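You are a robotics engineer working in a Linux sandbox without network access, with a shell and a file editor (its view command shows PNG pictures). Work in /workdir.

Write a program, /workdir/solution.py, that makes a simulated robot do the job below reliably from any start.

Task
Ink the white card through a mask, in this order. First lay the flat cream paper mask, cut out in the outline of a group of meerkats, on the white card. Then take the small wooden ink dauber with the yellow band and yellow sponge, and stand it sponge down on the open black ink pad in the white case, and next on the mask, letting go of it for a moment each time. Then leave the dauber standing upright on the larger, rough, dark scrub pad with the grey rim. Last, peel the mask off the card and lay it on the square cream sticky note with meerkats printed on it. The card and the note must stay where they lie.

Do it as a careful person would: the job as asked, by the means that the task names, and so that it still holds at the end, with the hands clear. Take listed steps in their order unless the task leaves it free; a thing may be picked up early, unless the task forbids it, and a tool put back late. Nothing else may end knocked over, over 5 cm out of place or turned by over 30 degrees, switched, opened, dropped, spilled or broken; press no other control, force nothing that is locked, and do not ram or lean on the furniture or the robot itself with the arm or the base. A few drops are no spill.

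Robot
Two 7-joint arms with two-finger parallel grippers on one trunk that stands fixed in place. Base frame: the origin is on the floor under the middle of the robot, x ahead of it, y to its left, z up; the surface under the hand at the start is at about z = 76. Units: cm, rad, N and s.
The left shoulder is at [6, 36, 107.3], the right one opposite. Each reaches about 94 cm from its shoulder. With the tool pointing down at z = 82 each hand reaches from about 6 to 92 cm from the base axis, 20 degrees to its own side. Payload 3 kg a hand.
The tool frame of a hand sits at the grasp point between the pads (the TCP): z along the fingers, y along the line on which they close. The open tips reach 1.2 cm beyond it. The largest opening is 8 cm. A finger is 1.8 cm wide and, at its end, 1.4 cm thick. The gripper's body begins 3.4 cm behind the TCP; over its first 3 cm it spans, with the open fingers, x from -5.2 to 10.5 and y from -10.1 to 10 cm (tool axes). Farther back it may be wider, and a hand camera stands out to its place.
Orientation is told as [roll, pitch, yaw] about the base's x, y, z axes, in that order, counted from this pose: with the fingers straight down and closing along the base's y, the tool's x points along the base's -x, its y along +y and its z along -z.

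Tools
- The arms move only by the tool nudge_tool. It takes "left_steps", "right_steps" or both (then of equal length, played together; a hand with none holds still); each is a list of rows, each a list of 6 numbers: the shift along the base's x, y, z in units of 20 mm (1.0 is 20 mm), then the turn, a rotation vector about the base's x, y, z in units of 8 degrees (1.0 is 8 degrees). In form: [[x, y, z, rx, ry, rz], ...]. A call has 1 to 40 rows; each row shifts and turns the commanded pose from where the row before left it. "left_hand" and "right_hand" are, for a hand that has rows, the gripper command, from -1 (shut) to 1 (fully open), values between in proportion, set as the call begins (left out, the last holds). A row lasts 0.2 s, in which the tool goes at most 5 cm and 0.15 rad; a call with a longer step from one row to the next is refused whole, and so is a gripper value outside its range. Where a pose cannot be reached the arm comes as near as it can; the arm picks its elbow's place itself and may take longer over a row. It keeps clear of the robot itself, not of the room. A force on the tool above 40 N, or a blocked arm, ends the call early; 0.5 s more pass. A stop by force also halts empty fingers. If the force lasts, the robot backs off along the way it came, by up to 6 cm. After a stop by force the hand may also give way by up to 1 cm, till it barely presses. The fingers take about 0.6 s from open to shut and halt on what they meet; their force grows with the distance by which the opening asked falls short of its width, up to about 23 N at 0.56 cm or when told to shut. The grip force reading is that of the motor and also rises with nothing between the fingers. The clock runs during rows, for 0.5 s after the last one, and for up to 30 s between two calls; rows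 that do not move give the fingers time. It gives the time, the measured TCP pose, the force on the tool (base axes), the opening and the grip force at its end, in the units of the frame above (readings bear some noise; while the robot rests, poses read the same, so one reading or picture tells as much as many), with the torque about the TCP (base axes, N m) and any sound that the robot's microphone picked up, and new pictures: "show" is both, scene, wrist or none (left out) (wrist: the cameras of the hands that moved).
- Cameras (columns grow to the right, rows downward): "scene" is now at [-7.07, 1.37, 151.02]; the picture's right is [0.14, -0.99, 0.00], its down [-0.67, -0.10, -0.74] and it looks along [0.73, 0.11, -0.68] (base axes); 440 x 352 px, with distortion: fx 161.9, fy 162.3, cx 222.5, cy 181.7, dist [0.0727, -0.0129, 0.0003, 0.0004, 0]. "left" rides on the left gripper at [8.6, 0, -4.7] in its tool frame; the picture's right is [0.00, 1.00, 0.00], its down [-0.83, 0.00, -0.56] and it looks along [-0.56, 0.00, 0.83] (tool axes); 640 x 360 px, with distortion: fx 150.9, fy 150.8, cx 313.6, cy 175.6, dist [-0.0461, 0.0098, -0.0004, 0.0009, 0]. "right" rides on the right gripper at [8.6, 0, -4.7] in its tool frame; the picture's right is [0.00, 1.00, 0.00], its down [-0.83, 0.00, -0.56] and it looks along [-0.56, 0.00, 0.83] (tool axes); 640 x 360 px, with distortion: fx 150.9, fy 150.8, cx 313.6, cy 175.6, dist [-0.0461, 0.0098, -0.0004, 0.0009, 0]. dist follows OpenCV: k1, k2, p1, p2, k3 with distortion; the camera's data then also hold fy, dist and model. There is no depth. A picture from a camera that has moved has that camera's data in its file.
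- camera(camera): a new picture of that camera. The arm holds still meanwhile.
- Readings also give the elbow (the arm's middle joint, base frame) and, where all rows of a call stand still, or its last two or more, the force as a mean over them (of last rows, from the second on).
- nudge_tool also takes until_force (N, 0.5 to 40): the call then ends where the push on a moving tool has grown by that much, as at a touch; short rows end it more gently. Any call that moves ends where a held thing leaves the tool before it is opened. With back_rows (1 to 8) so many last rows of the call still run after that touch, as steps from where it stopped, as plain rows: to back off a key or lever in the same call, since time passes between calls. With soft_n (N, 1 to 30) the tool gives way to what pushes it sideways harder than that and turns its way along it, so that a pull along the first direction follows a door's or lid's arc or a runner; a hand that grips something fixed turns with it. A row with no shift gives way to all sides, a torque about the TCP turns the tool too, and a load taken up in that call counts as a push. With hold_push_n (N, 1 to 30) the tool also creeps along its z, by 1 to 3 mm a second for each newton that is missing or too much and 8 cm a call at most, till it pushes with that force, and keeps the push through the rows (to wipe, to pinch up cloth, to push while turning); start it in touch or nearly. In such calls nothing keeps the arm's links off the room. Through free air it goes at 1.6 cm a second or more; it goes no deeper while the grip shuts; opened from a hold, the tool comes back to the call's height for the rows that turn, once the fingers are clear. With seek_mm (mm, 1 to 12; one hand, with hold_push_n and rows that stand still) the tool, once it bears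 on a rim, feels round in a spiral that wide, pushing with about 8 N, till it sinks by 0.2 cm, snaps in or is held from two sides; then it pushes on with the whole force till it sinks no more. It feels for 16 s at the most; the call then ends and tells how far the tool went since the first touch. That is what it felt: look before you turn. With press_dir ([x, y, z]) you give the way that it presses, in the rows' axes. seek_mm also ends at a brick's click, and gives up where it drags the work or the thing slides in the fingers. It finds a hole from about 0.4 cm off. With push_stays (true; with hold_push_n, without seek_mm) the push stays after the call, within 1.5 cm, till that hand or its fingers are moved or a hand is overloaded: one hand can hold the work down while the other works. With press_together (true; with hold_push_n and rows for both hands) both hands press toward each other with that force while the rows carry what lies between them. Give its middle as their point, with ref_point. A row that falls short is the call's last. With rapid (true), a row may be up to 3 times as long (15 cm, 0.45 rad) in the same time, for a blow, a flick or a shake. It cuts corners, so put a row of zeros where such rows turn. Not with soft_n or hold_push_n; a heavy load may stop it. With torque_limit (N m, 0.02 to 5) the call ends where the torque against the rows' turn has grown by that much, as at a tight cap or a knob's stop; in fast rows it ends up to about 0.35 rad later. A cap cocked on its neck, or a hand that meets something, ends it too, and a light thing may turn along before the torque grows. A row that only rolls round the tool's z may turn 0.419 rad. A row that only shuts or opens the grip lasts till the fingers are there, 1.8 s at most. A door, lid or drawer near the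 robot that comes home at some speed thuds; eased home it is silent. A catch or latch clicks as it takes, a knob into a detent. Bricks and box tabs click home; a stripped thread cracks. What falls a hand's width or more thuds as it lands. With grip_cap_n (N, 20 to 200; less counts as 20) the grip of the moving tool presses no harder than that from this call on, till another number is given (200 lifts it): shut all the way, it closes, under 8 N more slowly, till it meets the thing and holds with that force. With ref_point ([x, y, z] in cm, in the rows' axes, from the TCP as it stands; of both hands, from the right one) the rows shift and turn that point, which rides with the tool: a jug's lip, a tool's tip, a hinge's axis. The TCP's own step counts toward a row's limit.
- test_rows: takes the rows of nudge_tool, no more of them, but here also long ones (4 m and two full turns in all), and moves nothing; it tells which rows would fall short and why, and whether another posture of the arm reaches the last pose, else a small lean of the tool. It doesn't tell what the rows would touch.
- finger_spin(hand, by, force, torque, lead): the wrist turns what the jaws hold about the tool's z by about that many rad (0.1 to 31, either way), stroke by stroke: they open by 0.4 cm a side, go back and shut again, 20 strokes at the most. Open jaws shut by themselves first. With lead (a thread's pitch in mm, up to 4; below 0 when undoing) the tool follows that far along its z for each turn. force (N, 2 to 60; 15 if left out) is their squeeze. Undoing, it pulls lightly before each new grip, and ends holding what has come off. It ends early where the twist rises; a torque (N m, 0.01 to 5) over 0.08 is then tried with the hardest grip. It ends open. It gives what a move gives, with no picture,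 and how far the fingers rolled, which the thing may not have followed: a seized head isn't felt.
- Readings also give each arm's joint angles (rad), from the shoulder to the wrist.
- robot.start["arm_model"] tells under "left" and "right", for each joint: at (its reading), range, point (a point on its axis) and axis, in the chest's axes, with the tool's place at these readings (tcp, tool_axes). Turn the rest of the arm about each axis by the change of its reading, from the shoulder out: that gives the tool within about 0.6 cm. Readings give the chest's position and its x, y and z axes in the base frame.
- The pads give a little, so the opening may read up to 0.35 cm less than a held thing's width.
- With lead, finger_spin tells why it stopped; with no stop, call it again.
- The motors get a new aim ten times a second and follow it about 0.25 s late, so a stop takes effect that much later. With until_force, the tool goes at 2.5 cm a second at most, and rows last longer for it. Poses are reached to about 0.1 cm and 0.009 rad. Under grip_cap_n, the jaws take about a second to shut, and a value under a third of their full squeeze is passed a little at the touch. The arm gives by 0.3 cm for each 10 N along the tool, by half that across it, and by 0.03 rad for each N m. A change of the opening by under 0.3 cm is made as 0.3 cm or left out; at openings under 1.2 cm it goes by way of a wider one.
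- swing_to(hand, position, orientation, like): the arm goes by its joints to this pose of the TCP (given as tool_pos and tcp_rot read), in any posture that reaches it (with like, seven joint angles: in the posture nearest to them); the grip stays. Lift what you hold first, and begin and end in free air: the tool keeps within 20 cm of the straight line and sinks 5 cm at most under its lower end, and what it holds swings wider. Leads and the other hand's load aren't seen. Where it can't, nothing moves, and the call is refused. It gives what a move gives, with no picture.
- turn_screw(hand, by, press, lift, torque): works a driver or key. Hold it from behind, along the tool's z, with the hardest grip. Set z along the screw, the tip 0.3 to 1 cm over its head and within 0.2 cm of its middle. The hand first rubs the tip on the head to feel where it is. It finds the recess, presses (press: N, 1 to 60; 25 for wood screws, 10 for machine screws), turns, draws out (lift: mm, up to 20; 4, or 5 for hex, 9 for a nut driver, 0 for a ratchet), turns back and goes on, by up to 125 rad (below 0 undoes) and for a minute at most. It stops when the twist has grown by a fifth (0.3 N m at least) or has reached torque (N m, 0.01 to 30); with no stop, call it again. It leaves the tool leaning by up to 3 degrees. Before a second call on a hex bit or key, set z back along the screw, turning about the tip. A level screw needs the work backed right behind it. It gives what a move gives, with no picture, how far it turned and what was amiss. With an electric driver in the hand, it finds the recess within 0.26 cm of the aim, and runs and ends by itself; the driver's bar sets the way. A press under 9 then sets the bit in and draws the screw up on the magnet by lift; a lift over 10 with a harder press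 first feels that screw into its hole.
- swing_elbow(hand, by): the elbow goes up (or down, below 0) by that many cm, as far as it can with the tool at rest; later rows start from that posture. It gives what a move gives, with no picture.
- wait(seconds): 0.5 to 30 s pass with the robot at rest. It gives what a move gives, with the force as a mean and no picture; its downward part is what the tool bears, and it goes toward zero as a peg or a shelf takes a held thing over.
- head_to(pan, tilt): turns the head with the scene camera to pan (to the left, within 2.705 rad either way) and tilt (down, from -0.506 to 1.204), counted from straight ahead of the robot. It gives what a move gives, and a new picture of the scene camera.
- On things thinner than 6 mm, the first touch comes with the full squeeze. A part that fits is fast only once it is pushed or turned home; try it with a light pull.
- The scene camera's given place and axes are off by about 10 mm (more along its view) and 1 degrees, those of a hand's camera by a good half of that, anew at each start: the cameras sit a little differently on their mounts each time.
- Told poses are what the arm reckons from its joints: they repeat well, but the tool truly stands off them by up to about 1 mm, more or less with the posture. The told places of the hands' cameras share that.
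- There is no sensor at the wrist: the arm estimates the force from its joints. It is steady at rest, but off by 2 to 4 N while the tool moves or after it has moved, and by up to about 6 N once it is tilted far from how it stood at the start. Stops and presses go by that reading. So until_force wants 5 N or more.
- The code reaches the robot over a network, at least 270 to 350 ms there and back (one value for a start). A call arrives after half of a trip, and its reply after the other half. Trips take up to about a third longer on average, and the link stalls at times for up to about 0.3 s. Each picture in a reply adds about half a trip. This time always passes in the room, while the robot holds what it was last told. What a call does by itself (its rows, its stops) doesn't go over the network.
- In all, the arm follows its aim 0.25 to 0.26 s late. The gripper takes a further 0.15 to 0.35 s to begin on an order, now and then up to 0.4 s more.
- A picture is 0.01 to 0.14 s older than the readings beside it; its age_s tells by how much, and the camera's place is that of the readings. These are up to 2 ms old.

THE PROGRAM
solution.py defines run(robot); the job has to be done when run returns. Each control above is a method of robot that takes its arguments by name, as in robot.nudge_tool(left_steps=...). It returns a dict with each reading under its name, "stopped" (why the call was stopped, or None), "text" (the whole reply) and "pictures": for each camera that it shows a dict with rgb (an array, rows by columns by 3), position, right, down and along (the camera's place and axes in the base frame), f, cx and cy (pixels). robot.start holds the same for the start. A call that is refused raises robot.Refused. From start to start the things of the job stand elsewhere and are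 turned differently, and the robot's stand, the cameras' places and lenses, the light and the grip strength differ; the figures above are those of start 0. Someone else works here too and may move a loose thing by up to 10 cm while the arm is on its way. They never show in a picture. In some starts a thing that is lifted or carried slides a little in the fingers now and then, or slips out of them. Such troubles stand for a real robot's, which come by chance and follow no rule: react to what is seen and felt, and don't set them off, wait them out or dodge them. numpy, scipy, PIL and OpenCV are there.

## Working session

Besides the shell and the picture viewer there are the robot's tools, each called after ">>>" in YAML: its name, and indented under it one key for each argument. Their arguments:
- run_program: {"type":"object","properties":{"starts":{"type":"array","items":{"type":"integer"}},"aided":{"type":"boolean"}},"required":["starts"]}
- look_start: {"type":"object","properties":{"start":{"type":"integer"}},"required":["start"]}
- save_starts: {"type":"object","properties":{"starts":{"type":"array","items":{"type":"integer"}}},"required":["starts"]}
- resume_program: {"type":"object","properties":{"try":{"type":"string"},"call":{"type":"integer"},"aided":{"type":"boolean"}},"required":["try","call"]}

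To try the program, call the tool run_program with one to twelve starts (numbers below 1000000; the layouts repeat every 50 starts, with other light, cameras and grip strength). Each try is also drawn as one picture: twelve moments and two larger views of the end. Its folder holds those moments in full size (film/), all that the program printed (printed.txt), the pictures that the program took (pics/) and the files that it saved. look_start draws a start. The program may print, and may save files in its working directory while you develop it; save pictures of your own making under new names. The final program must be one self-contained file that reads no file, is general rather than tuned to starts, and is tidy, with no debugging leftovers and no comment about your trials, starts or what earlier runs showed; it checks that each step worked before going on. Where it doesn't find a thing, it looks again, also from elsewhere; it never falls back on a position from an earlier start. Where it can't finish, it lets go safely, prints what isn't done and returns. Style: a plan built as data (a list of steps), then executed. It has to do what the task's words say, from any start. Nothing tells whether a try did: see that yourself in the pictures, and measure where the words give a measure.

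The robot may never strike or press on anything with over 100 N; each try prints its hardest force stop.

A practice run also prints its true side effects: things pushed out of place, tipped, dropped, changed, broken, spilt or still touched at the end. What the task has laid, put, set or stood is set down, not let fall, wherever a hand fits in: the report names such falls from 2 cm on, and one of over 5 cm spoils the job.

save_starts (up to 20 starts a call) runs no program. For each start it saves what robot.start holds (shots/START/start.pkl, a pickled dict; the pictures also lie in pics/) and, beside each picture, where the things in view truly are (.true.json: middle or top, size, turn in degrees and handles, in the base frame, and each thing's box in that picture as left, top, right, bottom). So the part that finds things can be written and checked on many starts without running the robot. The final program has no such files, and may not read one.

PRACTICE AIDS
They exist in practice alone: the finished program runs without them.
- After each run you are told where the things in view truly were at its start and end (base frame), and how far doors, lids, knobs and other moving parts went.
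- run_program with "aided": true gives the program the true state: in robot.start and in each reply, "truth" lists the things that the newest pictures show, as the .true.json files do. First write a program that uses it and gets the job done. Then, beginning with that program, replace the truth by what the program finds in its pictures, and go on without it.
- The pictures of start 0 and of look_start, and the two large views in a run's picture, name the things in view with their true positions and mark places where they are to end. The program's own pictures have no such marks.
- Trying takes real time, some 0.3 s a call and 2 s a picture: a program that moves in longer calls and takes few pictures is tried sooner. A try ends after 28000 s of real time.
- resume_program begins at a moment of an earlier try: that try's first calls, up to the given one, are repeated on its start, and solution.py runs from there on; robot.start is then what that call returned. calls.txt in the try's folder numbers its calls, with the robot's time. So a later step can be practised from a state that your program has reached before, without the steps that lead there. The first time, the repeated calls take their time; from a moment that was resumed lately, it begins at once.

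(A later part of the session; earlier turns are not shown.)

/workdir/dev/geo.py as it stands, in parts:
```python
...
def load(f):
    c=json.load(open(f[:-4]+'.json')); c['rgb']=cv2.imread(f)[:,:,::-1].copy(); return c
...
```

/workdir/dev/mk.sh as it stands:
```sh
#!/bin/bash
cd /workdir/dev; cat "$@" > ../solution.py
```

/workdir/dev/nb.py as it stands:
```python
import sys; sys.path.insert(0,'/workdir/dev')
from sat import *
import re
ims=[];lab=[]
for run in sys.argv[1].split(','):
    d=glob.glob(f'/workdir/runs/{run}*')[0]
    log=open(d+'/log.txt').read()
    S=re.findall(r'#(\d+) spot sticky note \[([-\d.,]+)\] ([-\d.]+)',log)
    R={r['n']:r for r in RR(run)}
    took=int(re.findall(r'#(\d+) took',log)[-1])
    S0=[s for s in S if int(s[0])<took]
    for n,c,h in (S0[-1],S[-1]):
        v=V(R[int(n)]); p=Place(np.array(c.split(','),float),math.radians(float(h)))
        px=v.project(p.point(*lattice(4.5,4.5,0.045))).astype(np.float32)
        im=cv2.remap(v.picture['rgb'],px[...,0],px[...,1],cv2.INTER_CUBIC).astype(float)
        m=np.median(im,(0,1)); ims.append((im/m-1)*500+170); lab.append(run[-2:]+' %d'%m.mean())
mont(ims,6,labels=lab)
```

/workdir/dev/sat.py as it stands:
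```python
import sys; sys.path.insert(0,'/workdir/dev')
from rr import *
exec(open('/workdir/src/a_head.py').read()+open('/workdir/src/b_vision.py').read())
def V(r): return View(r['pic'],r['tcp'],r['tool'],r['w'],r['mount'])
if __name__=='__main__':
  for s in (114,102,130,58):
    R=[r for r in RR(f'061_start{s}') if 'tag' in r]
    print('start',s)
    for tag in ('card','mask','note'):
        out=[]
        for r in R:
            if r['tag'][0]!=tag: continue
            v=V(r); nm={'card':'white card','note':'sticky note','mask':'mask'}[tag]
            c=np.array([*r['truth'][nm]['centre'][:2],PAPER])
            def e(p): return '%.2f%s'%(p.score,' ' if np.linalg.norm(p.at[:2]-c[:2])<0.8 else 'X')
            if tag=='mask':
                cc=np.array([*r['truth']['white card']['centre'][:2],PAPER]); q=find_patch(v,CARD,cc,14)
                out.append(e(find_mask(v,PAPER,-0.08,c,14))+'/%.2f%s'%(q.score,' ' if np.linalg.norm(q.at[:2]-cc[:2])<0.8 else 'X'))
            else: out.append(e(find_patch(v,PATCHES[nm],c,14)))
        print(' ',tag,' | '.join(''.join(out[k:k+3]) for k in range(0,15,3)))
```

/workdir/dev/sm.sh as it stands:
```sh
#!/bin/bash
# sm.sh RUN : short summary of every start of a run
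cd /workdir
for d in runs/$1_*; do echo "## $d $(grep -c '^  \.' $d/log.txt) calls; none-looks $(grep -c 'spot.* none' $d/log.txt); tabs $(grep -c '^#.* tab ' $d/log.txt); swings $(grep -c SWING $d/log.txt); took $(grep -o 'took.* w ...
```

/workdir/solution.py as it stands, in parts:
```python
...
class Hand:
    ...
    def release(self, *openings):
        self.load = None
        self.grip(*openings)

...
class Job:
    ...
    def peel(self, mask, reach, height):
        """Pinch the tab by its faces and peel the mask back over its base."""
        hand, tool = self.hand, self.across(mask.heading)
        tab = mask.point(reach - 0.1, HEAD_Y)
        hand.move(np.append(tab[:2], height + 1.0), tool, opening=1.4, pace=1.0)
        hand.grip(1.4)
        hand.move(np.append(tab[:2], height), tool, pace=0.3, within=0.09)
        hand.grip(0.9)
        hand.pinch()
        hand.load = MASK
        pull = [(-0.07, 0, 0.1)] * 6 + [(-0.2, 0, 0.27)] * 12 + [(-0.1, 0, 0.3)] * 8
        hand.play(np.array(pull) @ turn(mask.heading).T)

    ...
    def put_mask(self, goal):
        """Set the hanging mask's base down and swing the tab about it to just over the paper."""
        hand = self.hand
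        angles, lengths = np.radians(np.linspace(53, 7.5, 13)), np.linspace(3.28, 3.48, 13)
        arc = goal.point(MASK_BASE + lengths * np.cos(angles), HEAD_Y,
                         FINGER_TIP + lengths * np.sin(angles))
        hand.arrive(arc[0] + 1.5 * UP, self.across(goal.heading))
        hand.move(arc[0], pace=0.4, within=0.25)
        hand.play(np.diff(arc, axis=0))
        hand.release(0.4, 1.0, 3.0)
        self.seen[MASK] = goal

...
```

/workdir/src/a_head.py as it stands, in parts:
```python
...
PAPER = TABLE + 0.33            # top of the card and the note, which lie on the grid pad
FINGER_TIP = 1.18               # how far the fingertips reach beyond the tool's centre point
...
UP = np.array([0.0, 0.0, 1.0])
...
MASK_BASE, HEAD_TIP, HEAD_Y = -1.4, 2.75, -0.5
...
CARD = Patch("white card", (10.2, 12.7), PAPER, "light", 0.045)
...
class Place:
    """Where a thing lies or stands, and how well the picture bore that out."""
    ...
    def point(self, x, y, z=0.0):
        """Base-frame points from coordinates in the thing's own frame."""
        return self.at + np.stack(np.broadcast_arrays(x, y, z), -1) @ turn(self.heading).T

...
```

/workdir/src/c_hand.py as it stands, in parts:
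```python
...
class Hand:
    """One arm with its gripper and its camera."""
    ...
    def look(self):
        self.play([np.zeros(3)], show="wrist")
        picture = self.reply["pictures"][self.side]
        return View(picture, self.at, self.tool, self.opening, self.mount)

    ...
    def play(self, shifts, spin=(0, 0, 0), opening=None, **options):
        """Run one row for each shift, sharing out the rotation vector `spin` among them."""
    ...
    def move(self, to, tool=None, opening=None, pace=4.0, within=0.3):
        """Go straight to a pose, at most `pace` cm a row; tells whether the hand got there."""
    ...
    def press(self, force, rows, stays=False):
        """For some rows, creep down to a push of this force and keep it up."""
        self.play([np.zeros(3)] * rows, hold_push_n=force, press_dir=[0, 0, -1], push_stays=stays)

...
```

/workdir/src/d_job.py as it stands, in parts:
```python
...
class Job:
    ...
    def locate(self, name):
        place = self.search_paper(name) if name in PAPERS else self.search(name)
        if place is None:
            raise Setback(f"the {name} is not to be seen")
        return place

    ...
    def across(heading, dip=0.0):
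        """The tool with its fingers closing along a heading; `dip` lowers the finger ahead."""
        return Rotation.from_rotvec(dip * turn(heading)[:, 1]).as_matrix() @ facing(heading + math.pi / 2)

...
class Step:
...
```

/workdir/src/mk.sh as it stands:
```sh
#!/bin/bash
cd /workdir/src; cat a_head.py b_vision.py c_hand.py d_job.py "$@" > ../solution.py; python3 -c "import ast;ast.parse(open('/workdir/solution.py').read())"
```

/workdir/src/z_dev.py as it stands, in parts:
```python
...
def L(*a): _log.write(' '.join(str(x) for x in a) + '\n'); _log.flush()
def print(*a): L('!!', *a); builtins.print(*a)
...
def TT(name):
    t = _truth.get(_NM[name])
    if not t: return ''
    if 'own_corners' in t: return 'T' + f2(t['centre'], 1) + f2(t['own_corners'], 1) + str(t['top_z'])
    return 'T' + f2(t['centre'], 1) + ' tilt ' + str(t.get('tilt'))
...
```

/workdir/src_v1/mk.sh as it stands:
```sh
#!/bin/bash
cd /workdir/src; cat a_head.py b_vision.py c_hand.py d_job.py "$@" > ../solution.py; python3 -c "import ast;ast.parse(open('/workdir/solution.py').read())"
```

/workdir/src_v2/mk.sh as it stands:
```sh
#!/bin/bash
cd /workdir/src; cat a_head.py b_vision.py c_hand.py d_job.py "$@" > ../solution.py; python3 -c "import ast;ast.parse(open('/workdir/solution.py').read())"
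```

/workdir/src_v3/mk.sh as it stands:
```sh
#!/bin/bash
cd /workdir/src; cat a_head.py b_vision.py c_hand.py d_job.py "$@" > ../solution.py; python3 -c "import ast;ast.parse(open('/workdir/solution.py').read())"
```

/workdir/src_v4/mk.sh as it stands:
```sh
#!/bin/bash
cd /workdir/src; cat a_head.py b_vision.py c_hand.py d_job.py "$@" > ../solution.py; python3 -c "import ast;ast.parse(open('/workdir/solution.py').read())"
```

```bash
cd /workdir; cat > dev/end.py <<'E'
import sys,glob,re,numpy as np,math
# end.py RUN : card drift and turn after each step; the presses (z before, after, force)
for d in sorted(glob.glob(f'/workdir/runs/{sys.argv[1]}_*')):
    log=open(d+'/log.txt').read()
    T=[re.findall(r'T\[([-\d.,]+)\](\[[-\d.,]+)?',l) for l in log.split('\n') if l.startswith('    T')]
    T=[t for t in T if len(t)==3]
    C=[np.array(t[1][0].split(','),float) for t in T]
    K=[np.array(t[1][1][1:].strip(',').split(',')[:5],float) for t in T]
    A=[round(math.degrees(math.atan2(k[3]-k[0],k[1]-k[4]))) for k in K]
    P=re.findall(r',([\d.]+)\] \S+ F\S+ w.*\n  \.\d+ t\d+ \w16 \[[-\d.]+,[-\d.]+,([\d.]+)\] \S+ F\[[-\d]+,[-\d]+,([-\d]+)\] w1\.[5-9]',log)
    if T: print(d[-11:],'card',' '.join('%.1f/%d'%(np.linalg.norm(c-C[0]),a) for c,a in zip(C[1:],A[1:])),'| press',' '.join('%s%+.2f(%s)'%(a,float(b)-float(a),f) for a,b,f in P if abs(float(a)-float(b))<1.8))
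E
dev/sm.sh 065; python3 dev/end.py 065; python3 dev/nb.py 065_start52,065_start53,065_start61,065_start62
```

```text
## runs/065_start52 258 calls; none-looks 2; tabs 1; swings 0; took w0.07 w0.13 ; blot 0.55
## runs/065_start53 268 calls; none-looks 9; tabs 1; swings 4; took w0.09 w0.12 ; blot 0.74
## runs/065_start61 307 calls; none-looks 3; tabs 1; swings 3; took w0.10 w0.10 ; blot 0.85
!! stand the dauber on the ink pad: the dauber slipped out of the fingers
!! stand the dauber on the ink pad: the dauber slipped out of the fingers
## runs/065_start62 227 calls; none-looks 2; tabs 1; swings 0; took w0.08 w0.12 ; blot 0.64
065_start52 card 0.3/-1 0.3/-1 0.2/-1 0.2/-1 0.2/0 | press 79.99+0.00(11) 82.55-0.02(10) 80.46-0.02(9) 81.46+0.00(10)
065_start53 card 0.2/-3 0.2/-3 0.2/-3 0.2/-4 0.2/-3 | press 82.57-0.04(9) 80.32-0.07(10) 81.51-0.01(9)
065_start61 card 0.3/0 0.3/1 0.3/-2 0.3/-2 0.3/-2 | press 83.14-0.12(9) 80.36-0.07(11) 81.43-0.01(10)
065_start62 card 0.2/0 0.2/0 0.3/1 0.3/1 0.3/1 | press 82.56-0.04(10) 80.45-0.06(10) 81.42+0.00(10)
```

View /workdir/pics/m.png

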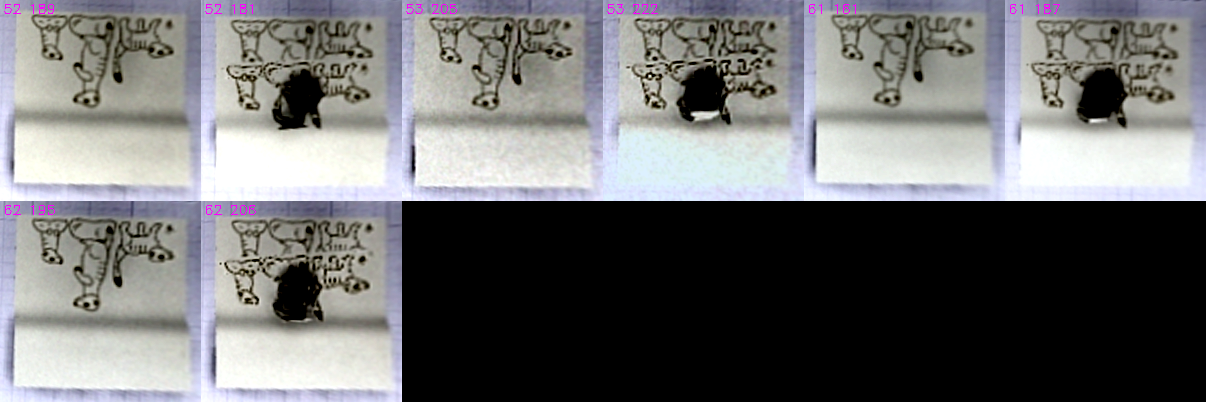

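```bash
cd /workdir; for f in $(grep -l 'def smooth_tab' runs/*/solution.py); do d=$(dirname $f); [ -f $d/log.txt ] && echo "$d $(grep '^    T' $d/log.txt | tail -1 | sed -E 's/ T\[.*//' | cut -c1-110)"; done | tail -12; sed -n '/def smooth_tab/,/^    def [a-z]*_[a-z]*(self, s/p' $(grep -l 'def smooth_tab' runs/*/solution.py | tail -1) | head -16; grep -n 'smooth_tab' $(grep -l 'def smooth_tab' runs/*/solution.py | tail -1); grep -E '^  \.' runs/065_start62/log.txt | tail -12 | cut -c1-85
```

```text
runs/042_start14    
runs/042_start17    
runs/042_start2    
runs/042_start33    
runs/043_start17    
runs/043_start2    
    def smooth_tab(self, mask):
        """Stroke the tab flat with the near finger and press it down."""
        hand = self.hand
        hand.move(mask.point(HEAD_TIP + hand.opening / 2, HEAD_Y, FINGER_TIP + 0.4),
                  self.across(mask.heading, -0.02), pace=0.3)
        hand.touch(1.0)

    def make_room(self, side):
833:    def smooth_tab(self, mask):
864:        self.smooth_tab(goal)
  .216 t427 r2 [58.24,-9.80,81.68] [0.003,0.002,1.623] F[-0,-2,2] w0.12 g25 q[0.3,0.5
  .217 t429 r4 [58.23,-9.88,80.11] [0.003,0.002,1.623] F[-1,-1,2] w0.12 g25 q[0.3,0.5
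  .218 t432 r12 [59.67,-9.75,77.92] [0.003,0.002,1.623] F[0,-1,1] w0.12 g25 q[0.3,0.6
  .219 t434 r4 [59.67,-9.76,77.92] [0.003,0.002,1.623] F[0,-1,1] w0.43 g0 q[0.3,0.6,0
  .220 t436 r4 [59.67,-9.76,77.92] [0.003,0.002,1.623] F[0,-1,1] w1.01 g0 q[0.3,0.6,0
  .221 t438 r4 [59.67,-9.76,77.92] [0.003,0.002,1.623] F[0,-1,1] w3.00 g0 q[0.3,0.6,0
  .222 t440 r5 [59.65,-9.75,84.19] [0.003,0.000,1.623] F[-1,0,-0] w3.00 g0 q[0.3,0.5,
  .223 t441 r2 [58.77,-6.32,84.20] [-0.006,0.004,1.574] F[-0,-1,-0] w3.00 g0 q[0.4,0.
  .224 t442 r2 [58.73,-6.32,83.89] [0.005,0.000,1.565] F[-0,-1,0] w3.00 g0 q[0.4,0.5,
  .225 t443 r1 [58.74,-6.32,83.89] [0.005,0.000,1.565] F[-0,-1,0] w3.00 g0 q[0.4,0.5,
  .226 t445 r2 [58.73,-6.32,84.14] [0.005,0.000,1.565] F[0,-1,-1] w3.00 g0 q[0.4,0.5,
  .227 t449 r13 [41.90,-38.02,100.05] [0.000,0.000,0.000] F[-1,-1,-1] w3.00 g0 q[0.1,
```

```bash
cd /workdir; for f in $(grep -l 'def smooth_tab' runs/*/solution.py); do d=$(dirname $f); [ -f $d/log.txt ] && echo "$d $(grep '^    T\[' $d/log.txt | sed -E 's/^    T\[([^]]*)\]\[([^]]*)\]([0-9.]*).*/\1 top \3/' | tr '\n' '|' | cut -c1-170)"; done | tail -14; cat runs/044_start17/printed.txt runs/048_start17/printed.txt runs/049_start17/printed.txt | cut -c1-170 | head -40
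```

```text
runs/042_start14 41.4,5.0,76.0 top 76.0|55.4,9.3,76.4 top 77.0|55.4,9.3,76.4 top 77.0|55.4,9.3,76.4 top 77.0|55.4,9.3,76.4 top 77.0|54.6,-4.4,76.6 top 77.6|
runs/042_start17 41.4,5.0,76.0 top 76.0|43.8,4.9,76.2 top 77.3|
runs/042_start2 56.4,-5.0,76.0 top 76.0|70.8,-0.7,76.4 top 77.0|70.8,-0.7,76.4 top 77.0|70.8,-0.7,76.4 top 76.9|70.8,-0.7,76.4 top 76.9|68.5,-14.5,76.4 top 77.1|
runs/042_start33 46.4,-15.0,76.0 top 76.0|60.3,-10.8,76.4 top 77.1|60.3,-10.8,76.4 top 77.1|60.3,-10.8,76.4 top 77.1|60.3,-10.8,76.4 top 77.1|58.4,-24.3,76.4 top 77.2|
runs/043_start17 41.4,5.0,76.0 top 76.0|55.3,9.3,76.4 top 77.0|
runs/043_start2 56.4,-5.0,76.0 top 76.0|70.5,-0.7,76.4 top 76.9|
left [42.04, 37.97, 100.02] [0.056, -0.489, -0.113, 2.754, -0.07, 0.874, 0.0] [-1.49, 37.42, 139.11]
right [51.74, 9.23, 85.74] [2.859, -1.581, -1.581, 1.751, -1.585, 1.56, -0.082] [38.61, -36.91, 106.9]
clock: 133.8
left_tool_pos: [42.04, 37.97, 100.02]
left_tcp_rot: [0.0, 0.0, 0.0]
left_contact_force: [1.1, -0.5, 0.7]
left_moment: [0.03, 0.1, 0.04]
left_gripper_width: 7.99
left_gripper_force: 0.1
left_joint angles: [0.056, -0.489, -0.113, 2.754, -0.07, 0.874, 0.0]
left_elbow: [-1.49, 37.42, 139.11]
right_tool_pos: [51.74, 9.23, 85.74]
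right_tcp_rot: [-0.002, -0.002, 1.55]
right_contact_force: [-0.2, 0.0, -0.2]
right_moment: [0.01, -0.06, 0.04]
right_gripper_width: 0.08
right_gripper_force: 24.1
right_joint angles: [2.859, -1.581, -1.581, 1.751, -1.585, 1.56, -0.082]
right_elbow: [38.61, -36.
start 133.8 [51.74, 9.23, 85.74] [-0.002, -0.002, 1.55] [2.86, -1.58, -1.58, 1.75, -1.58, 1.56, -0.08] [38.61, -36.91, 106.9] 
elbow 134.9 [51.77, 9.23, 85.74] [-0.002, 0.0, 1.55] [2.86, -1.56, -1.6, 1.75, -1.57, 1.54, -0.08] [38.6, -36.89, 107.52] 
1, -0.1]
right_moment: [0.02, -0.1, 0.08]
right_gripper_width: 0.08
right_gripper_force: 23.9
right_joint angles: [2.859, -1.559, -1.599, 1.751, -1.566, 1.541, -0.082]
right_elbow: [38.6, -36.89, 107.52]
right hand out of reach, approached as far as the arm can: row 1
chest position: [0.0, -0.01, 107.29]
chest axes: [[1.0, 0.0, 0.0], [0.0, 1.0, 0.0], [0.0, 0.0, 1.0]]
head pan, tilt: [0.072, 0.937]
elbow 136.1 [51.77, 9.22, 85.74] [-0.002, 0.0, 1.55] [2.86, -1.56, -1.6, 1.75, -1.57, 1.54, -0.08] [38.6, -36.89, 107.52] 
elbow 137.2 [51.77, 9.22, 85.75] [-0.002, 0.0, 1.55] [2.86, -1.56, -1.6, 1.75, -1.57, 1.54, -0.08] [38.6, -36.89, 107.52] 
x 138.2 [51.97, 9.25, 85.74] [-0.002, 0.0, 1.55] [2.86, -1.56, -1.6, 1.74, -1.56, 1.54, -0.09] [38.59, -36.8, 107.49] 
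x 139.6 [45.95, 6.73, 85.14] [-0.005, -0.002, 1.548] [2.75, -1.44, -1.67, 1.98, -1.49, 1.42, 0.04] [38.2, -40.31, 110.7] 
start 133.8 [51.74, 9.23, 85.74] [-0.002, -0.002, 1.55] [2.86, -1.58, -1.58, 1.75, -1.58, 1.56, -0.08] [38.61, -36.91, 106.9] 0.08 
up 135.6 [41.75, -0.81, 95.69] [-0.005, -0.007, 1.548] [2.48, -1.38, -1.42, 2.25, -1.33, 1.56, 0.06] [35.3, -48.39, 114.71] 0.08 
swing 139.6 [41.81, -0.76, 95.64] [-0.004, -0.003, 1.548] [0.92, 0.03, -0.15, 2.36, 0.01, 0.75, -0.78] [12.41, -29.6, 138.71] 0.08 
ripper_width: 0.08
right_gripper_force: 24.7
```

```bash
cd /workdir; cat > /tmp/p.py <<'E'

def run(robot):
    def s(t,x):
        T=x.get('truth'); T=T.get('things',T) if isinstance(T,dict) else T
        d={y['name']:y for y in T or []}
        print(t,x['right_tool_pos'],x['right_contact_force'],[ (d[k]['centre'],d[k]['top_z']) for k in ('flat meerkat mask','stamped sticky note') if k in d], d.get('flat meerkat mask',{}).get('own_corners',[0]*4)[2:])
    h=Hand(robot,'right'); h.look(); s('start',h.reply)
    m=Place(np.array([57.7,-9.3,PAPER]),0.05); at=h.at
    def check(t):
        h.move(h.at+2.5*UP,pace=0.5); h.play([np.zeros(3)]*10); h.look(); s(t,h.reply)
    def stroke(z):
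        h.move(at+2.5*UP); h.move(at,pace=0.5)
        h.move(m.point(HEAD_TIP+h.opening/2-0.1,HEAD_Y,FINGER_TIP+z),Job.across(m.heading,-0.02),pace=0.25); h.look(); s('  over',h.reply)
    check('released')
    stroke(0.3); check('stroked .3')
    stroke(0.15); check('stroked .15')
    stroke(0.15); h.press(10,20); h.look(); s('  pressing',h.reply); check('pressed')
    h.play([np.zeros(3)]*40); h.look(); s('later',h.reply)
E
cd src; ./mk.sh /tmp/p.py
```

```text
(no output)
```

>>> resume_program:
  try: "065_start62"
  call: 221
  aided: true

```text
start 62: the program ran to its end; ended at 502 s after 30 calls; force stops 0; side effects: none; picture: runs/066_start62/film.png
truly, at the start (base frame, cm): flat meerkat mask middle [46.4, 0.0, 76.0], its own corners [[45.0, 3.4, 76.0], [45.0, -3.4, 76.0], [48.9, -1.2, 76.0], [49.1, -0.1, 76.0]], 100% lying open; white stamped card middle [60.9, 5.6, 76.3], its own corners [[55.8, 11.9, 76.3], [55.8, -0.8, 76.3], [66.0, -0.8, 76.3], [66.0, 11.9, 76.3]], 100% lying open; yellow ink dauber middle [33.5, -12.6, 78.5], turned 52.0 degrees; black ink pad middle [74.3, -16.2, 77.7], turned -84.0 degrees; stamp scrub pad middle [36.2, 12.0, 76.7], turned -81.0 degrees; stamped sticky note middle [58.8, -9.3, 76.5], its own corners [[55.0, -5.5, 76.3], [55.0, -13.1, 76.3], [62.6, -13.0, 76.8], [62.5, -5.4, 76.8]], 100% lying open; meerkat stamp middle [74.1, 9.4, 78.3], turned -87.0 degrees; large acrylic block middle [74.8, 8.9, 77.1], turned -86.0 degrees; grid paper pad middle [66.7, -2.1, 76.1], turned -90.0 degrees; blue cap middle [76.0, 43.0, 77.6], turned -90.0 degrees; blue ink cube middle [76.0, 43.0, 76.8], turned -90.0 degrees; ink pad lid middle [74.3, -16.2, 76.7], turned -84.0 degrees; cream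 card middle [56.5, -46.0, 76.0], its own corners [[52.5, -41.0, 76.0], [53.1, -51.4, 76.0], [60.5, -51.0, 76.0], [59.9, -40.6, 76.0]], 100% lying open; red cap middle [74.0, 50.0, 77.6], turned -90.0 degrees; red ink cube middle [74.0, 50.0, 76.8], turned -90.0 degrees; small acrylic block middle [92.0, 20.0, 76.8], turned -95.0 degrees
truly, at the end (base frame, cm): flat meerkat mask middle [58.2, -9.5, 76.5], its own corners [[56.5, -6.2, 76.3], [57.1, -12.9, 76.3], [60.3, -10.4, 77.3], [60.2, -9.3, 77.2]], 100% lying open; white stamped card middle [61.2, 5.7, 76.3], its own corners [[56.0, 11.9, 76.3], [56.3, -0.8, 76.3], [66.5, -0.5, 76.3], [66.1, 12.2, 76.3]], 100% lying open; yellow ink dauber middle [36.2, 12.1, 79.9], turned 48.0 degrees; black ink pad middle [74.3, -16.1, 77.7], turned -84.0 degrees; stamp scrub pad middle [36.2, 12.0, 76.7], turned -81.0 degrees; stamped sticky note middle [58.9, -9.3, 76.3], its own corners [[55.1, -5.5, 76.3], [55.2, -13.1, 76.3], [62.7, -13.0, 76.3], [62.7, -5.4, 76.3]], 100% lying open; grid paper pad middle [66.7, -2.0, 76.1], turned -90.0 degrees; ink pad lid middle [74.3, -16.2, 76.7], turned -84.0 degrees; meerkat stamp middle [74.2, 9.5, 78.3], turned -87.0 degrees; large acrylic block middle [74.9, 8.9, 77.1], turned -86.0 degrees; grass cling stamp middle [92.6, -6.0, 76.2], turned -84.0 degrees; birthday cling stamp middle [92.5, -23.0, 76.2], turned -88.0 degrees; long acrylic block middle [93.0, 6.0, 76.8], turned -87.0 degrees; lid of the red ink pad middle [69.7, -45.0, 77.7], turned to -0.0 degrees (shut 0.0, open 170.0); red ink pad middle [70.0, -45.0, 76.7], turned -90.0 degrees; disc magnet middle [56.3, 63.6, 77.4], turned -90.0 degrees
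truly, parts that move: lid of the red ink pad turns from 0 (shut) to 170 (open) degrees: -0 at the start, -0 to -0 on the way, -0 at the end; lid of the blue ink pad turns from 0 (shut) to 170 (open) degrees: -0 at the start, -0 to -0 on the way, -0 at the end
start [59.68, -9.77, 77.9] [0.3, -1.2, 0.8] [([58.0, -9.5, 76.5], 77.6), ([58.8, -9.3, 76.4], 76.7)] [[59.6, -10.5, 77.6], [59.5, -9.4, 77.5]]
released [59.66, -9.74, 80.41] [0.1, -0.5, -1.5] [([58.0, -9.5, 76.5], 77.6), ([58.8, -9.3, 76.5], 76.8)] [[59.6, -10.5, 77.6], [59.5, -9.4, 77.5]]
  over [61.91, -9.66, 77.83] [-1.5, -1.7, -0.3] [([58.1, -9.5, 76.4], 76.5), ([58.8, -9.3, 76.3], 76.5)] [[60.4, -10.5, 76.5], [60.3, -9.4, 76.5]]
stroked .3 [61.91, -9.59, 80.3] [-0.5, -1.4, -2.0] [([58.1, -9.5, 76.5], 77.4), ([58.8, -9.3, 76.3], 76.5)] [[60.0, -10.5, 77.4], [60.0, -9.4, 77.4]]
  over [61.81, -9.6, 77.74] [-1.3, -1.8, -0.7] [([58.1, -9.5, 76.4], 76.4), ([58.8, -9.3, 76.3], 76.5)] [[60.4, -10.5, 76.4], [60.3, -9.4, 76.4]]
stroked .15 [61.78, -9.56, 80.26] [-0.3, -1.3, -1.5] [([58.1, -9.5, 76.5], 77.4), ([58.8, -9.3, 76.3], 76.5)] [[60.1, -10.5, 77.4], [60.0, -9.4, 77.4]]
  over [61.87, -9.54, 77.63] [-1.5, -1.5, 0.3] [([58.1, -9.5, 76.3], 76.4), ([58.8, -9.3, 76.3], 76.5)] [[60.4, -10.5, 76.4], [60.3, -9.4, 76.4]]
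  pressing [61.97, -9.55, 77.6] [-3.8, -1.4, 9.7] [([58.2, -9.5, 76.3], 76.3), ([58.9, -9.3, 76.3], 76.5)] [[60.5, -10.4, 76.3], [60.4, -9.3, 76.3]]
pressed [61.98, -9.52, 79.99] [-1.0, -1.7, -0.8] [([58.2, -9.5, 76.5], 77.3), ([58.9, -9.3, 76.3], 76.5)] [[60.3, -10.4, 77.3], [60.2, -9.3, 77.2]]
later [61.98, -9.52, 79.99] [-0.8, -1.6, -0.7] [([58.2, -9.5, 76.5], 77.3), ([58.9, -9.3, 76.3], 76.5)] [[60.3, -10.4, 77.3], [60.2, -9.3, 77.2]]
```

```bash
cd /workdir; cat > dev/hang.py <<'E'
import sys,glob,re,numpy as np,math
for pat in sys.argv[1].split(','):
  for d in sorted(glob.glob(f'/workdir/runs/{pat}*')):
    log=open(d+'/log.txt').read(); out=[]
    hov=re.findall(r'reach ([\d.]+) T\S+\]([\d.]+)\n(?:  \..*\n)+#\d+ took',log)
    R=__import__('pickle').load(open(d+'/rec.pkl','rb'))
    for (n,),(re_,top) in zip([(int(x),) for x in re.findall(r'#(\d+) took',log)],hov):
        r=[r for r in R if r['n']>n][0]; t=r['truth']['mask']; K=np.array(t['own_corners']); tcp=r['tcp']
        base=K[:2].mean(0)-tcp+[0,0,1.18]; tip=K[2:].mean(0)-tcp+[0,0,1.18]; mid=np.array(t['centre'])-tcp+[0,0,1.18]
        out.append('reach %s top %s in %.2f base(%.1f,%.1f) mid(%.1f,%.1f)'%(re_,top,tip[2],base[0],base[2],mid[0],mid[2]))
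    tops=re.findall(r'\n    T\[[^]]*\]\[[^]]*\]([\d.]+)',log)
    print(d[-7:],' || '.join(out),'tops',tops[1],tops[-1])
E
python3 dev/hang.py 065,063,055_start51,055_start54,055_start55
```

```text
start52 reach 2.06 top 76.3 in 0.12 base(-2.1,-2.2) mid(-0.9,-1.5) || reach 1.78 top 77.0 in 0.33 base(-2.0,-2.2) mid(-1.0,-1.4) tops 77.0 77.3
start53 reach 2.24 top 76.4 in 0.11 base(-1.9,-2.8) mid(-0.9,-1.9) || reach 1.90 top 77.1 in 0.43 base(-1.6,-2.5) mid(-0.7,-1.6) tops 77.1 77.6
start61 reach 2.14 top 76.4 in 0.24 base(-2.0,-2.5) mid(-0.9,-1.7) || reach 1.82 top 77.1 in 0.47 base(-1.2,-2.6) mid(-0.4,-1.5) tops 77.1 77.6
start62 reach 2.24 top 76.3 in 0.11 base(-1.9,-2.6) mid(-0.8,-1.8) || reach 2.00 top 77.0 in 0.33 base(-1.6,-2.6) mid(-0.8,-1.7) tops 77.0 77.6
start52 reach 2.06 top 76.3 in 0.10 base(-2.1,-2.4) mid(-1.0,-1.6) || reach 1.84 top 77.1 in 0.40 base(-1.8,-2.3) mid(-0.8,-1.4) tops 77.1 77.6
start58 reach 2.22 top 76.4 in 0.05 base(-2.1,-2.6) mid(-1.0,-1.7) || reach 1.78 top 76.9 in 0.33 base(-1.5,-2.4) mid(-0.6,-1.5) tops 76.9 77.5
start60 reach 2.26 top 76.3 in 0.02 base(-2.2,-2.5) mid(-1.1,-1.7) || reach 1.88 top 77.0 in 0.32 base(-1.6,-2.5) mid(-0.6,-1.6) tops 77.0 77.4
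start51 reach 2.32 top 76.4 in 0.05 base(-2.2,-2.6) mid(-1.1,-1.7) || reach 1.88 top 77.1 in 0.40 base(-1.6,-2.6) mid(-0.7,-1.6) tops 77.1 77.6
start54 reach 2.12 top 76.3 in 0.02 base(-2.3,-2.5) mid(-1.1,-1.7) || reach 1.80 top 77.0 in 0.42 base(-2.0,-2.3) mid(-1.0,-1.5) tops 77.0 77.6
start55 reach 2.22 top 76.3 in 0.07 base(-2.1,-2.6) mid(-1.0,-1.8) || reach 1.84 top 77.0 in 0.38 base(-1.8,-2.5) mid(-0.9,-1.6) tops 77.0 77.6
```

```bash
cd /workdir; grep '^== ' runs/065_start62/log.txt | tail -1; cat > /tmp/v.txt <<'E'
_pl = Job.peel
def _peel(self, mask, reach, height): _pl(self, mask, reach, height + 0.3)
Job.peel = _peel
_m2n = Job.mask_to_note
def _m(self): self.locate(CARD.name); _m2n(self)
PLAN = [Step("note", "right", _m)]
E
cd src; ./mk.sh z_dev.py /tmp/v.txt
```

```text
== 173 lay the mask on the sticky note
```

>>> resume_program:
  try: "065_start62"
  call: 173
  aided: true

```text
start 62: the program ran to its end; ended at 479 s after 68 calls; force stops 0; side effects: none; picture: runs/067_start62/film.png
truly, at the start (base frame, cm): flat meerkat mask middle [46.4, 0.0, 76.0], its own corners [[45.0, 3.4, 76.0], [45.0, -3.4, 76.0], [48.9, -1.2, 76.0], [49.1, -0.1, 76.0]], 100% lying open; white stamped card middle [60.9, 5.6, 76.3], its own corners [[55.8, 11.9, 76.3], [55.8, -0.8, 76.3], [66.0, -0.8, 76.3], [66.0, 11.9, 76.3]], 100% lying open; yellow ink dauber middle [33.5, -12.6, 78.5], turned 52.0 degrees; black ink pad middle [74.3, -16.2, 77.7], turned -84.0 degrees; stamp scrub pad middle [36.2, 12.0, 76.7], turned -81.0 degrees; stamped sticky note middle [58.8, -9.3, 76.5], its own corners [[55.0, -5.5, 76.3], [55.0, -13.1, 76.3], [62.6, -13.0, 76.8], [62.5, -5.4, 76.8]], 100% lying open; meerkat stamp middle [74.1, 9.4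, 78.3], turned -87.0 degrees; large acrylic block middle [74.8, 8.9, 77.1], turned -86.0 degrees; grid paper pad middle [66.7, -2.1, 76.1], turned -90.0 degrees; blue cap middle [76.0, 43.0, 77.6], turned -90.0 degrees; blue ink cube middle [76.0, 43.0, 76.8], turned -90.0 degrees; ink pad lid middle [74.3, -16.2, 76.7], turned -84.0 degrees; cream card middle [56.5, -46.0, 76.0], its own corners [[52.5, -41.0, 76.0], [53.1, -51.4, 76.0], [60.5, -51.0, 76.0], [59.9, -40.6, 76.0]], 100% lying open; red cap middle [74.0, 50.0, 77.6], turned -90.0 degrees; red ink cube middle [74.0, 50.0, 76.8], turned -90.0 degrees; small acrylic block middle [92.0, 20.0, 76.8], turned -95.0 degrees
truly, at the end (base frame, cm): flat meerkat mask middle [57.9, -9.4, 76.4], its own corners [[56.4, -6.1, 76.3], [56.7, -12.9, 76.3], [59.5, -10.5, 77.4], [59.5, -9.4, 77.3]], 100% lying open; white stamped card middle [61.2, 5.7, 76.3], its own corners [[56.0, 11.9, 76.3], [56.4, -0.8, 76.3], [66.5, -0.5, 76.3], [66.1, 12.2, 76.3]], 100% lying open; yellow ink dauber middle [36.2, 12.1, 79.9], turned 48.0 degrees; black ink pad middle [74.3, -16.1, 77.7], turned -84.0 degrees; stamp scrub pad middle [36.2, 12.0, 76.7], turned -81.0 degrees; stamped sticky note middle [58.8, -9.3, 76.5], its own corners [[55.0, -5.5, 76.3], [55.1, -13.1, 76.3], [62.6, -13.0, 76.8], [62.5, -5.4, 76.8]], 100% lying open; cream card middle [56.5, -46.0, 76.0], its own corners [[52.5, -41.0, 76.0], [53.1, -51.4, 76.0], [60.5, -51.0, 76.0], [59.9, -40.6, 76.0]], 100% lying open; blue card middle [56.0, -60.0, 76.0], its own corners [[52.7, -54.5, 76.0], [51.9, -65.0, 76.0], [59.3, -65.5, 76.0], [60.1, -55.0, 76.0]], 100% lying open; lid of the red ink pad middle [69.7, -45.0, 77.7], turned to -0.0 degrees (shut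 0.0, open 170.0); red ink pad middle [70.0, -45.0, 76.7], turned -90.0 degrees; red cap middle [74.0, 50.0, 77.6], turned -90.0 degrees; blue cap middle [76.0, 43.0, 77.6], turned -90.0 degrees; red ink cube middle [74.0, 50.0, 76.8], turned -90.0 degrees; blue ink cube middle [76.0, 43.0, 76.8], turned -90.0 degrees; lid of the blue ink pad middle [69.7, -60.0, 77.7], turned to -0.0 degrees (shut 0.0, open 170.0); blue ink pad middle [70.0, -60.0, 76.7], turned -90.0 degrees
truly, parts that move: lid of the red ink pad turns from 0 (shut) to 170 (open) degrees: -0 at the start, -0 to -0 on the way, -0 at the end; lid of the blue ink pad turns from 0 (shut) to 170 (open) degrees: -0 at the start, -0 to -0 on the way, -0 at the end
```

```bash
cd /workdir; cd src; ./mk.sh z_dev.py /tmp/v.txt; cd ..; python3 - <<'E'
s=open('/workdir/solution.py').read()
s=s.replace("[(-0.07, 0, 0.1)] * 6 + [(-0.2, 0, 0.27)] * 12 + [(-0.1, 0, 0.3)] * 8","[(-0.02, 0, 0.1)] * 6 + [(-0.09, 0, 0.27)] * 12 + [(-0.1, 0, 0.3)] * 8")
s=s.replace("np.linspace(53, 7.5, 13)","np.linspace(53, 25, 13)").replace("hand.release(0.4, 1.0, 3.0)","hand.release(0.4, 1.0, 3.0); hand.look(); L('rel', TT('mask'))")
open('/workdir/solution.py','w').write(s)
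E
```

```text
(no output)
```

>>> resume_program:
  try: "065_start62"
  call: 173
  aided: true

```text
start 62: the program ran to its end; ended at 478 s after 68 calls; force stops 0; side effects: none; picture: runs/068_start62/film.png
truly, at the start (base frame, cm): flat meerkat mask middle [46.4, 0.0, 76.0], its own corners [[45.0, 3.4, 76.0], [45.0, -3.4, 76.0], [48.9, -1.2, 76.0], [49.1, -0.1, 76.0]], 100% lying open; white stamped card middle [60.9, 5.6, 76.3], its own corners [[55.8, 11.9, 76.3], [55.8, -0.8, 76.3], [66.0, -0.8, 76.3], [66.0, 11.9, 76.3]], 100% lying open; yellow ink dauber middle [33.5, -12.6, 78.5], turned 52.0 degrees; black ink pad middle [74.3, -16.2, 77.7], turned -84.0 degrees; stamp scrub pad middle [36.2, 12.0, 76.7], turned -81.0 degrees; stamped sticky note middle [58.8, -9.3, 76.5], its own corners [[55.0, -5.5, 76.3], [55.0, -13.1, 76.3], [62.6, -13.0, 76.8], [62.5, -5.4, 76.8]], 100% lying open; meerkat stamp middle [74.1, 9.4, 78.3], turned -87.0 degrees; large acrylic block middle [74.8, 8.9, 77.1], turned -86.0 degrees; grid paper pad middle [66.7, -2.1, 76.1], turned -90.0 degrees; blue cap middle [76.0, 43.0, 77.6], turned -90.0 degrees; blue ink cube middle [76.0, 43.0, 76.8], turned -90.0 degrees; ink pad lid middle [74.3, -16.2, 76.7], turned -84.0 degrees; cream card middle [56.5, -46.0, 76.0], its own corners [[52.5, -41.0, 76.0], [53.1, -51.4, 76.0], [60.5, -51.0, 76.0], [59.9, -40.6, 76.0]], 100% lying open; red cap middle [74.0, 50.0, 77.6], turned -90.0 degrees; red ink cube middle [74.0, 50.0, 76.8], turned -90.0 degrees; small acrylic block middle [92.0, 20.0, 76.8], turned -95.0 degrees
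truly, at the end (base frame, cm): flat meerkat mask middle [58.1, -9.4, 76.4], its own corners [[56.7, -6.0, 76.3], [56.8, -12.8, 76.3], [60.0, -10.6, 77.3], [59.9, -9.5, 77.3]], 100% lying open; white stamped card middle [61.2, 5.6, 76.3], its own corners [[56.0, 11.9, 76.3], [56.3, -0.8, 76.3], [66.4, -0.6, 76.3], [66.1, 12.1, 76.3]], 100% lying open; yellow ink dauber middle [36.2, 12.1, 79.9], turned 48.0 degrees; black ink pad middle [74.3, -16.1, 77.7], turned -84.0 degrees; stamp scrub pad middle [36.2, 12.0, 76.7], turned -81.0 degrees; stamped sticky note middle [58.8, -9.3, 76.5], its own corners [[55.0, -5.5, 76.3], [55.1, -13.1, 76.3], [62.6, -13.0, 76.8], [62.5, -5.4, 76.8]], 100% lying open; cream card middle [56.5, -46.0, 76.0], its own corners [[52.5, -41.0, 76.0], [53.1, -51.4, 76.0], [60.5, -51.0, 76.0], [59.9, -40.6, 76.0]], 100% lying open; blue card middle [56.0, -60.0, 76.0], its own corners [[52.7, -54.5, 76.0], [51.9, -65.0, 76.0], [59.3, -65.5, 76.0], [60.1, -55.0, 76.0]], 100% lying open; lid of the red ink pad middle [69.7, -45.0, 77.7], turned to -0.0 degrees (shut 0.0, open 170.0); red ink pad middle [70.0, -45.0, 76.7], turned -90.0 degrees; red cap middle [74.0, 50.0, 77.6], turned -90.0 degrees; blue cap middle [76.0, 43.0, 77.6], turned -90.0 degrees; red ink cube middle [74.0, 50.0, 76.8], turned -90.0 degrees; blue ink cube middle [76.0, 43.0, 76.8], turned -90.0 degrees; lid of the blue ink pad middle [69.7, -60.0, 77.7], turned to -0.0 degrees (shut 0.0, open 170.0); blue ink pad middle [70.0, -60.0, 76.7], turned -90.0 degrees
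truly, parts that move: lid of the red ink pad turns from 0 (shut) to 170 (open) degrees: -0 at the start, -0 to -0 on the way, -0 at the end; lid of the blue ink pad turns from 0 (shut) to 170 (open) degrees: -0 at the start, -0 to -0 on the way, -0 at the end
```

```bash
cd /workdir/src; ./mk.sh z_dev.py
```

```text
(no output)
```

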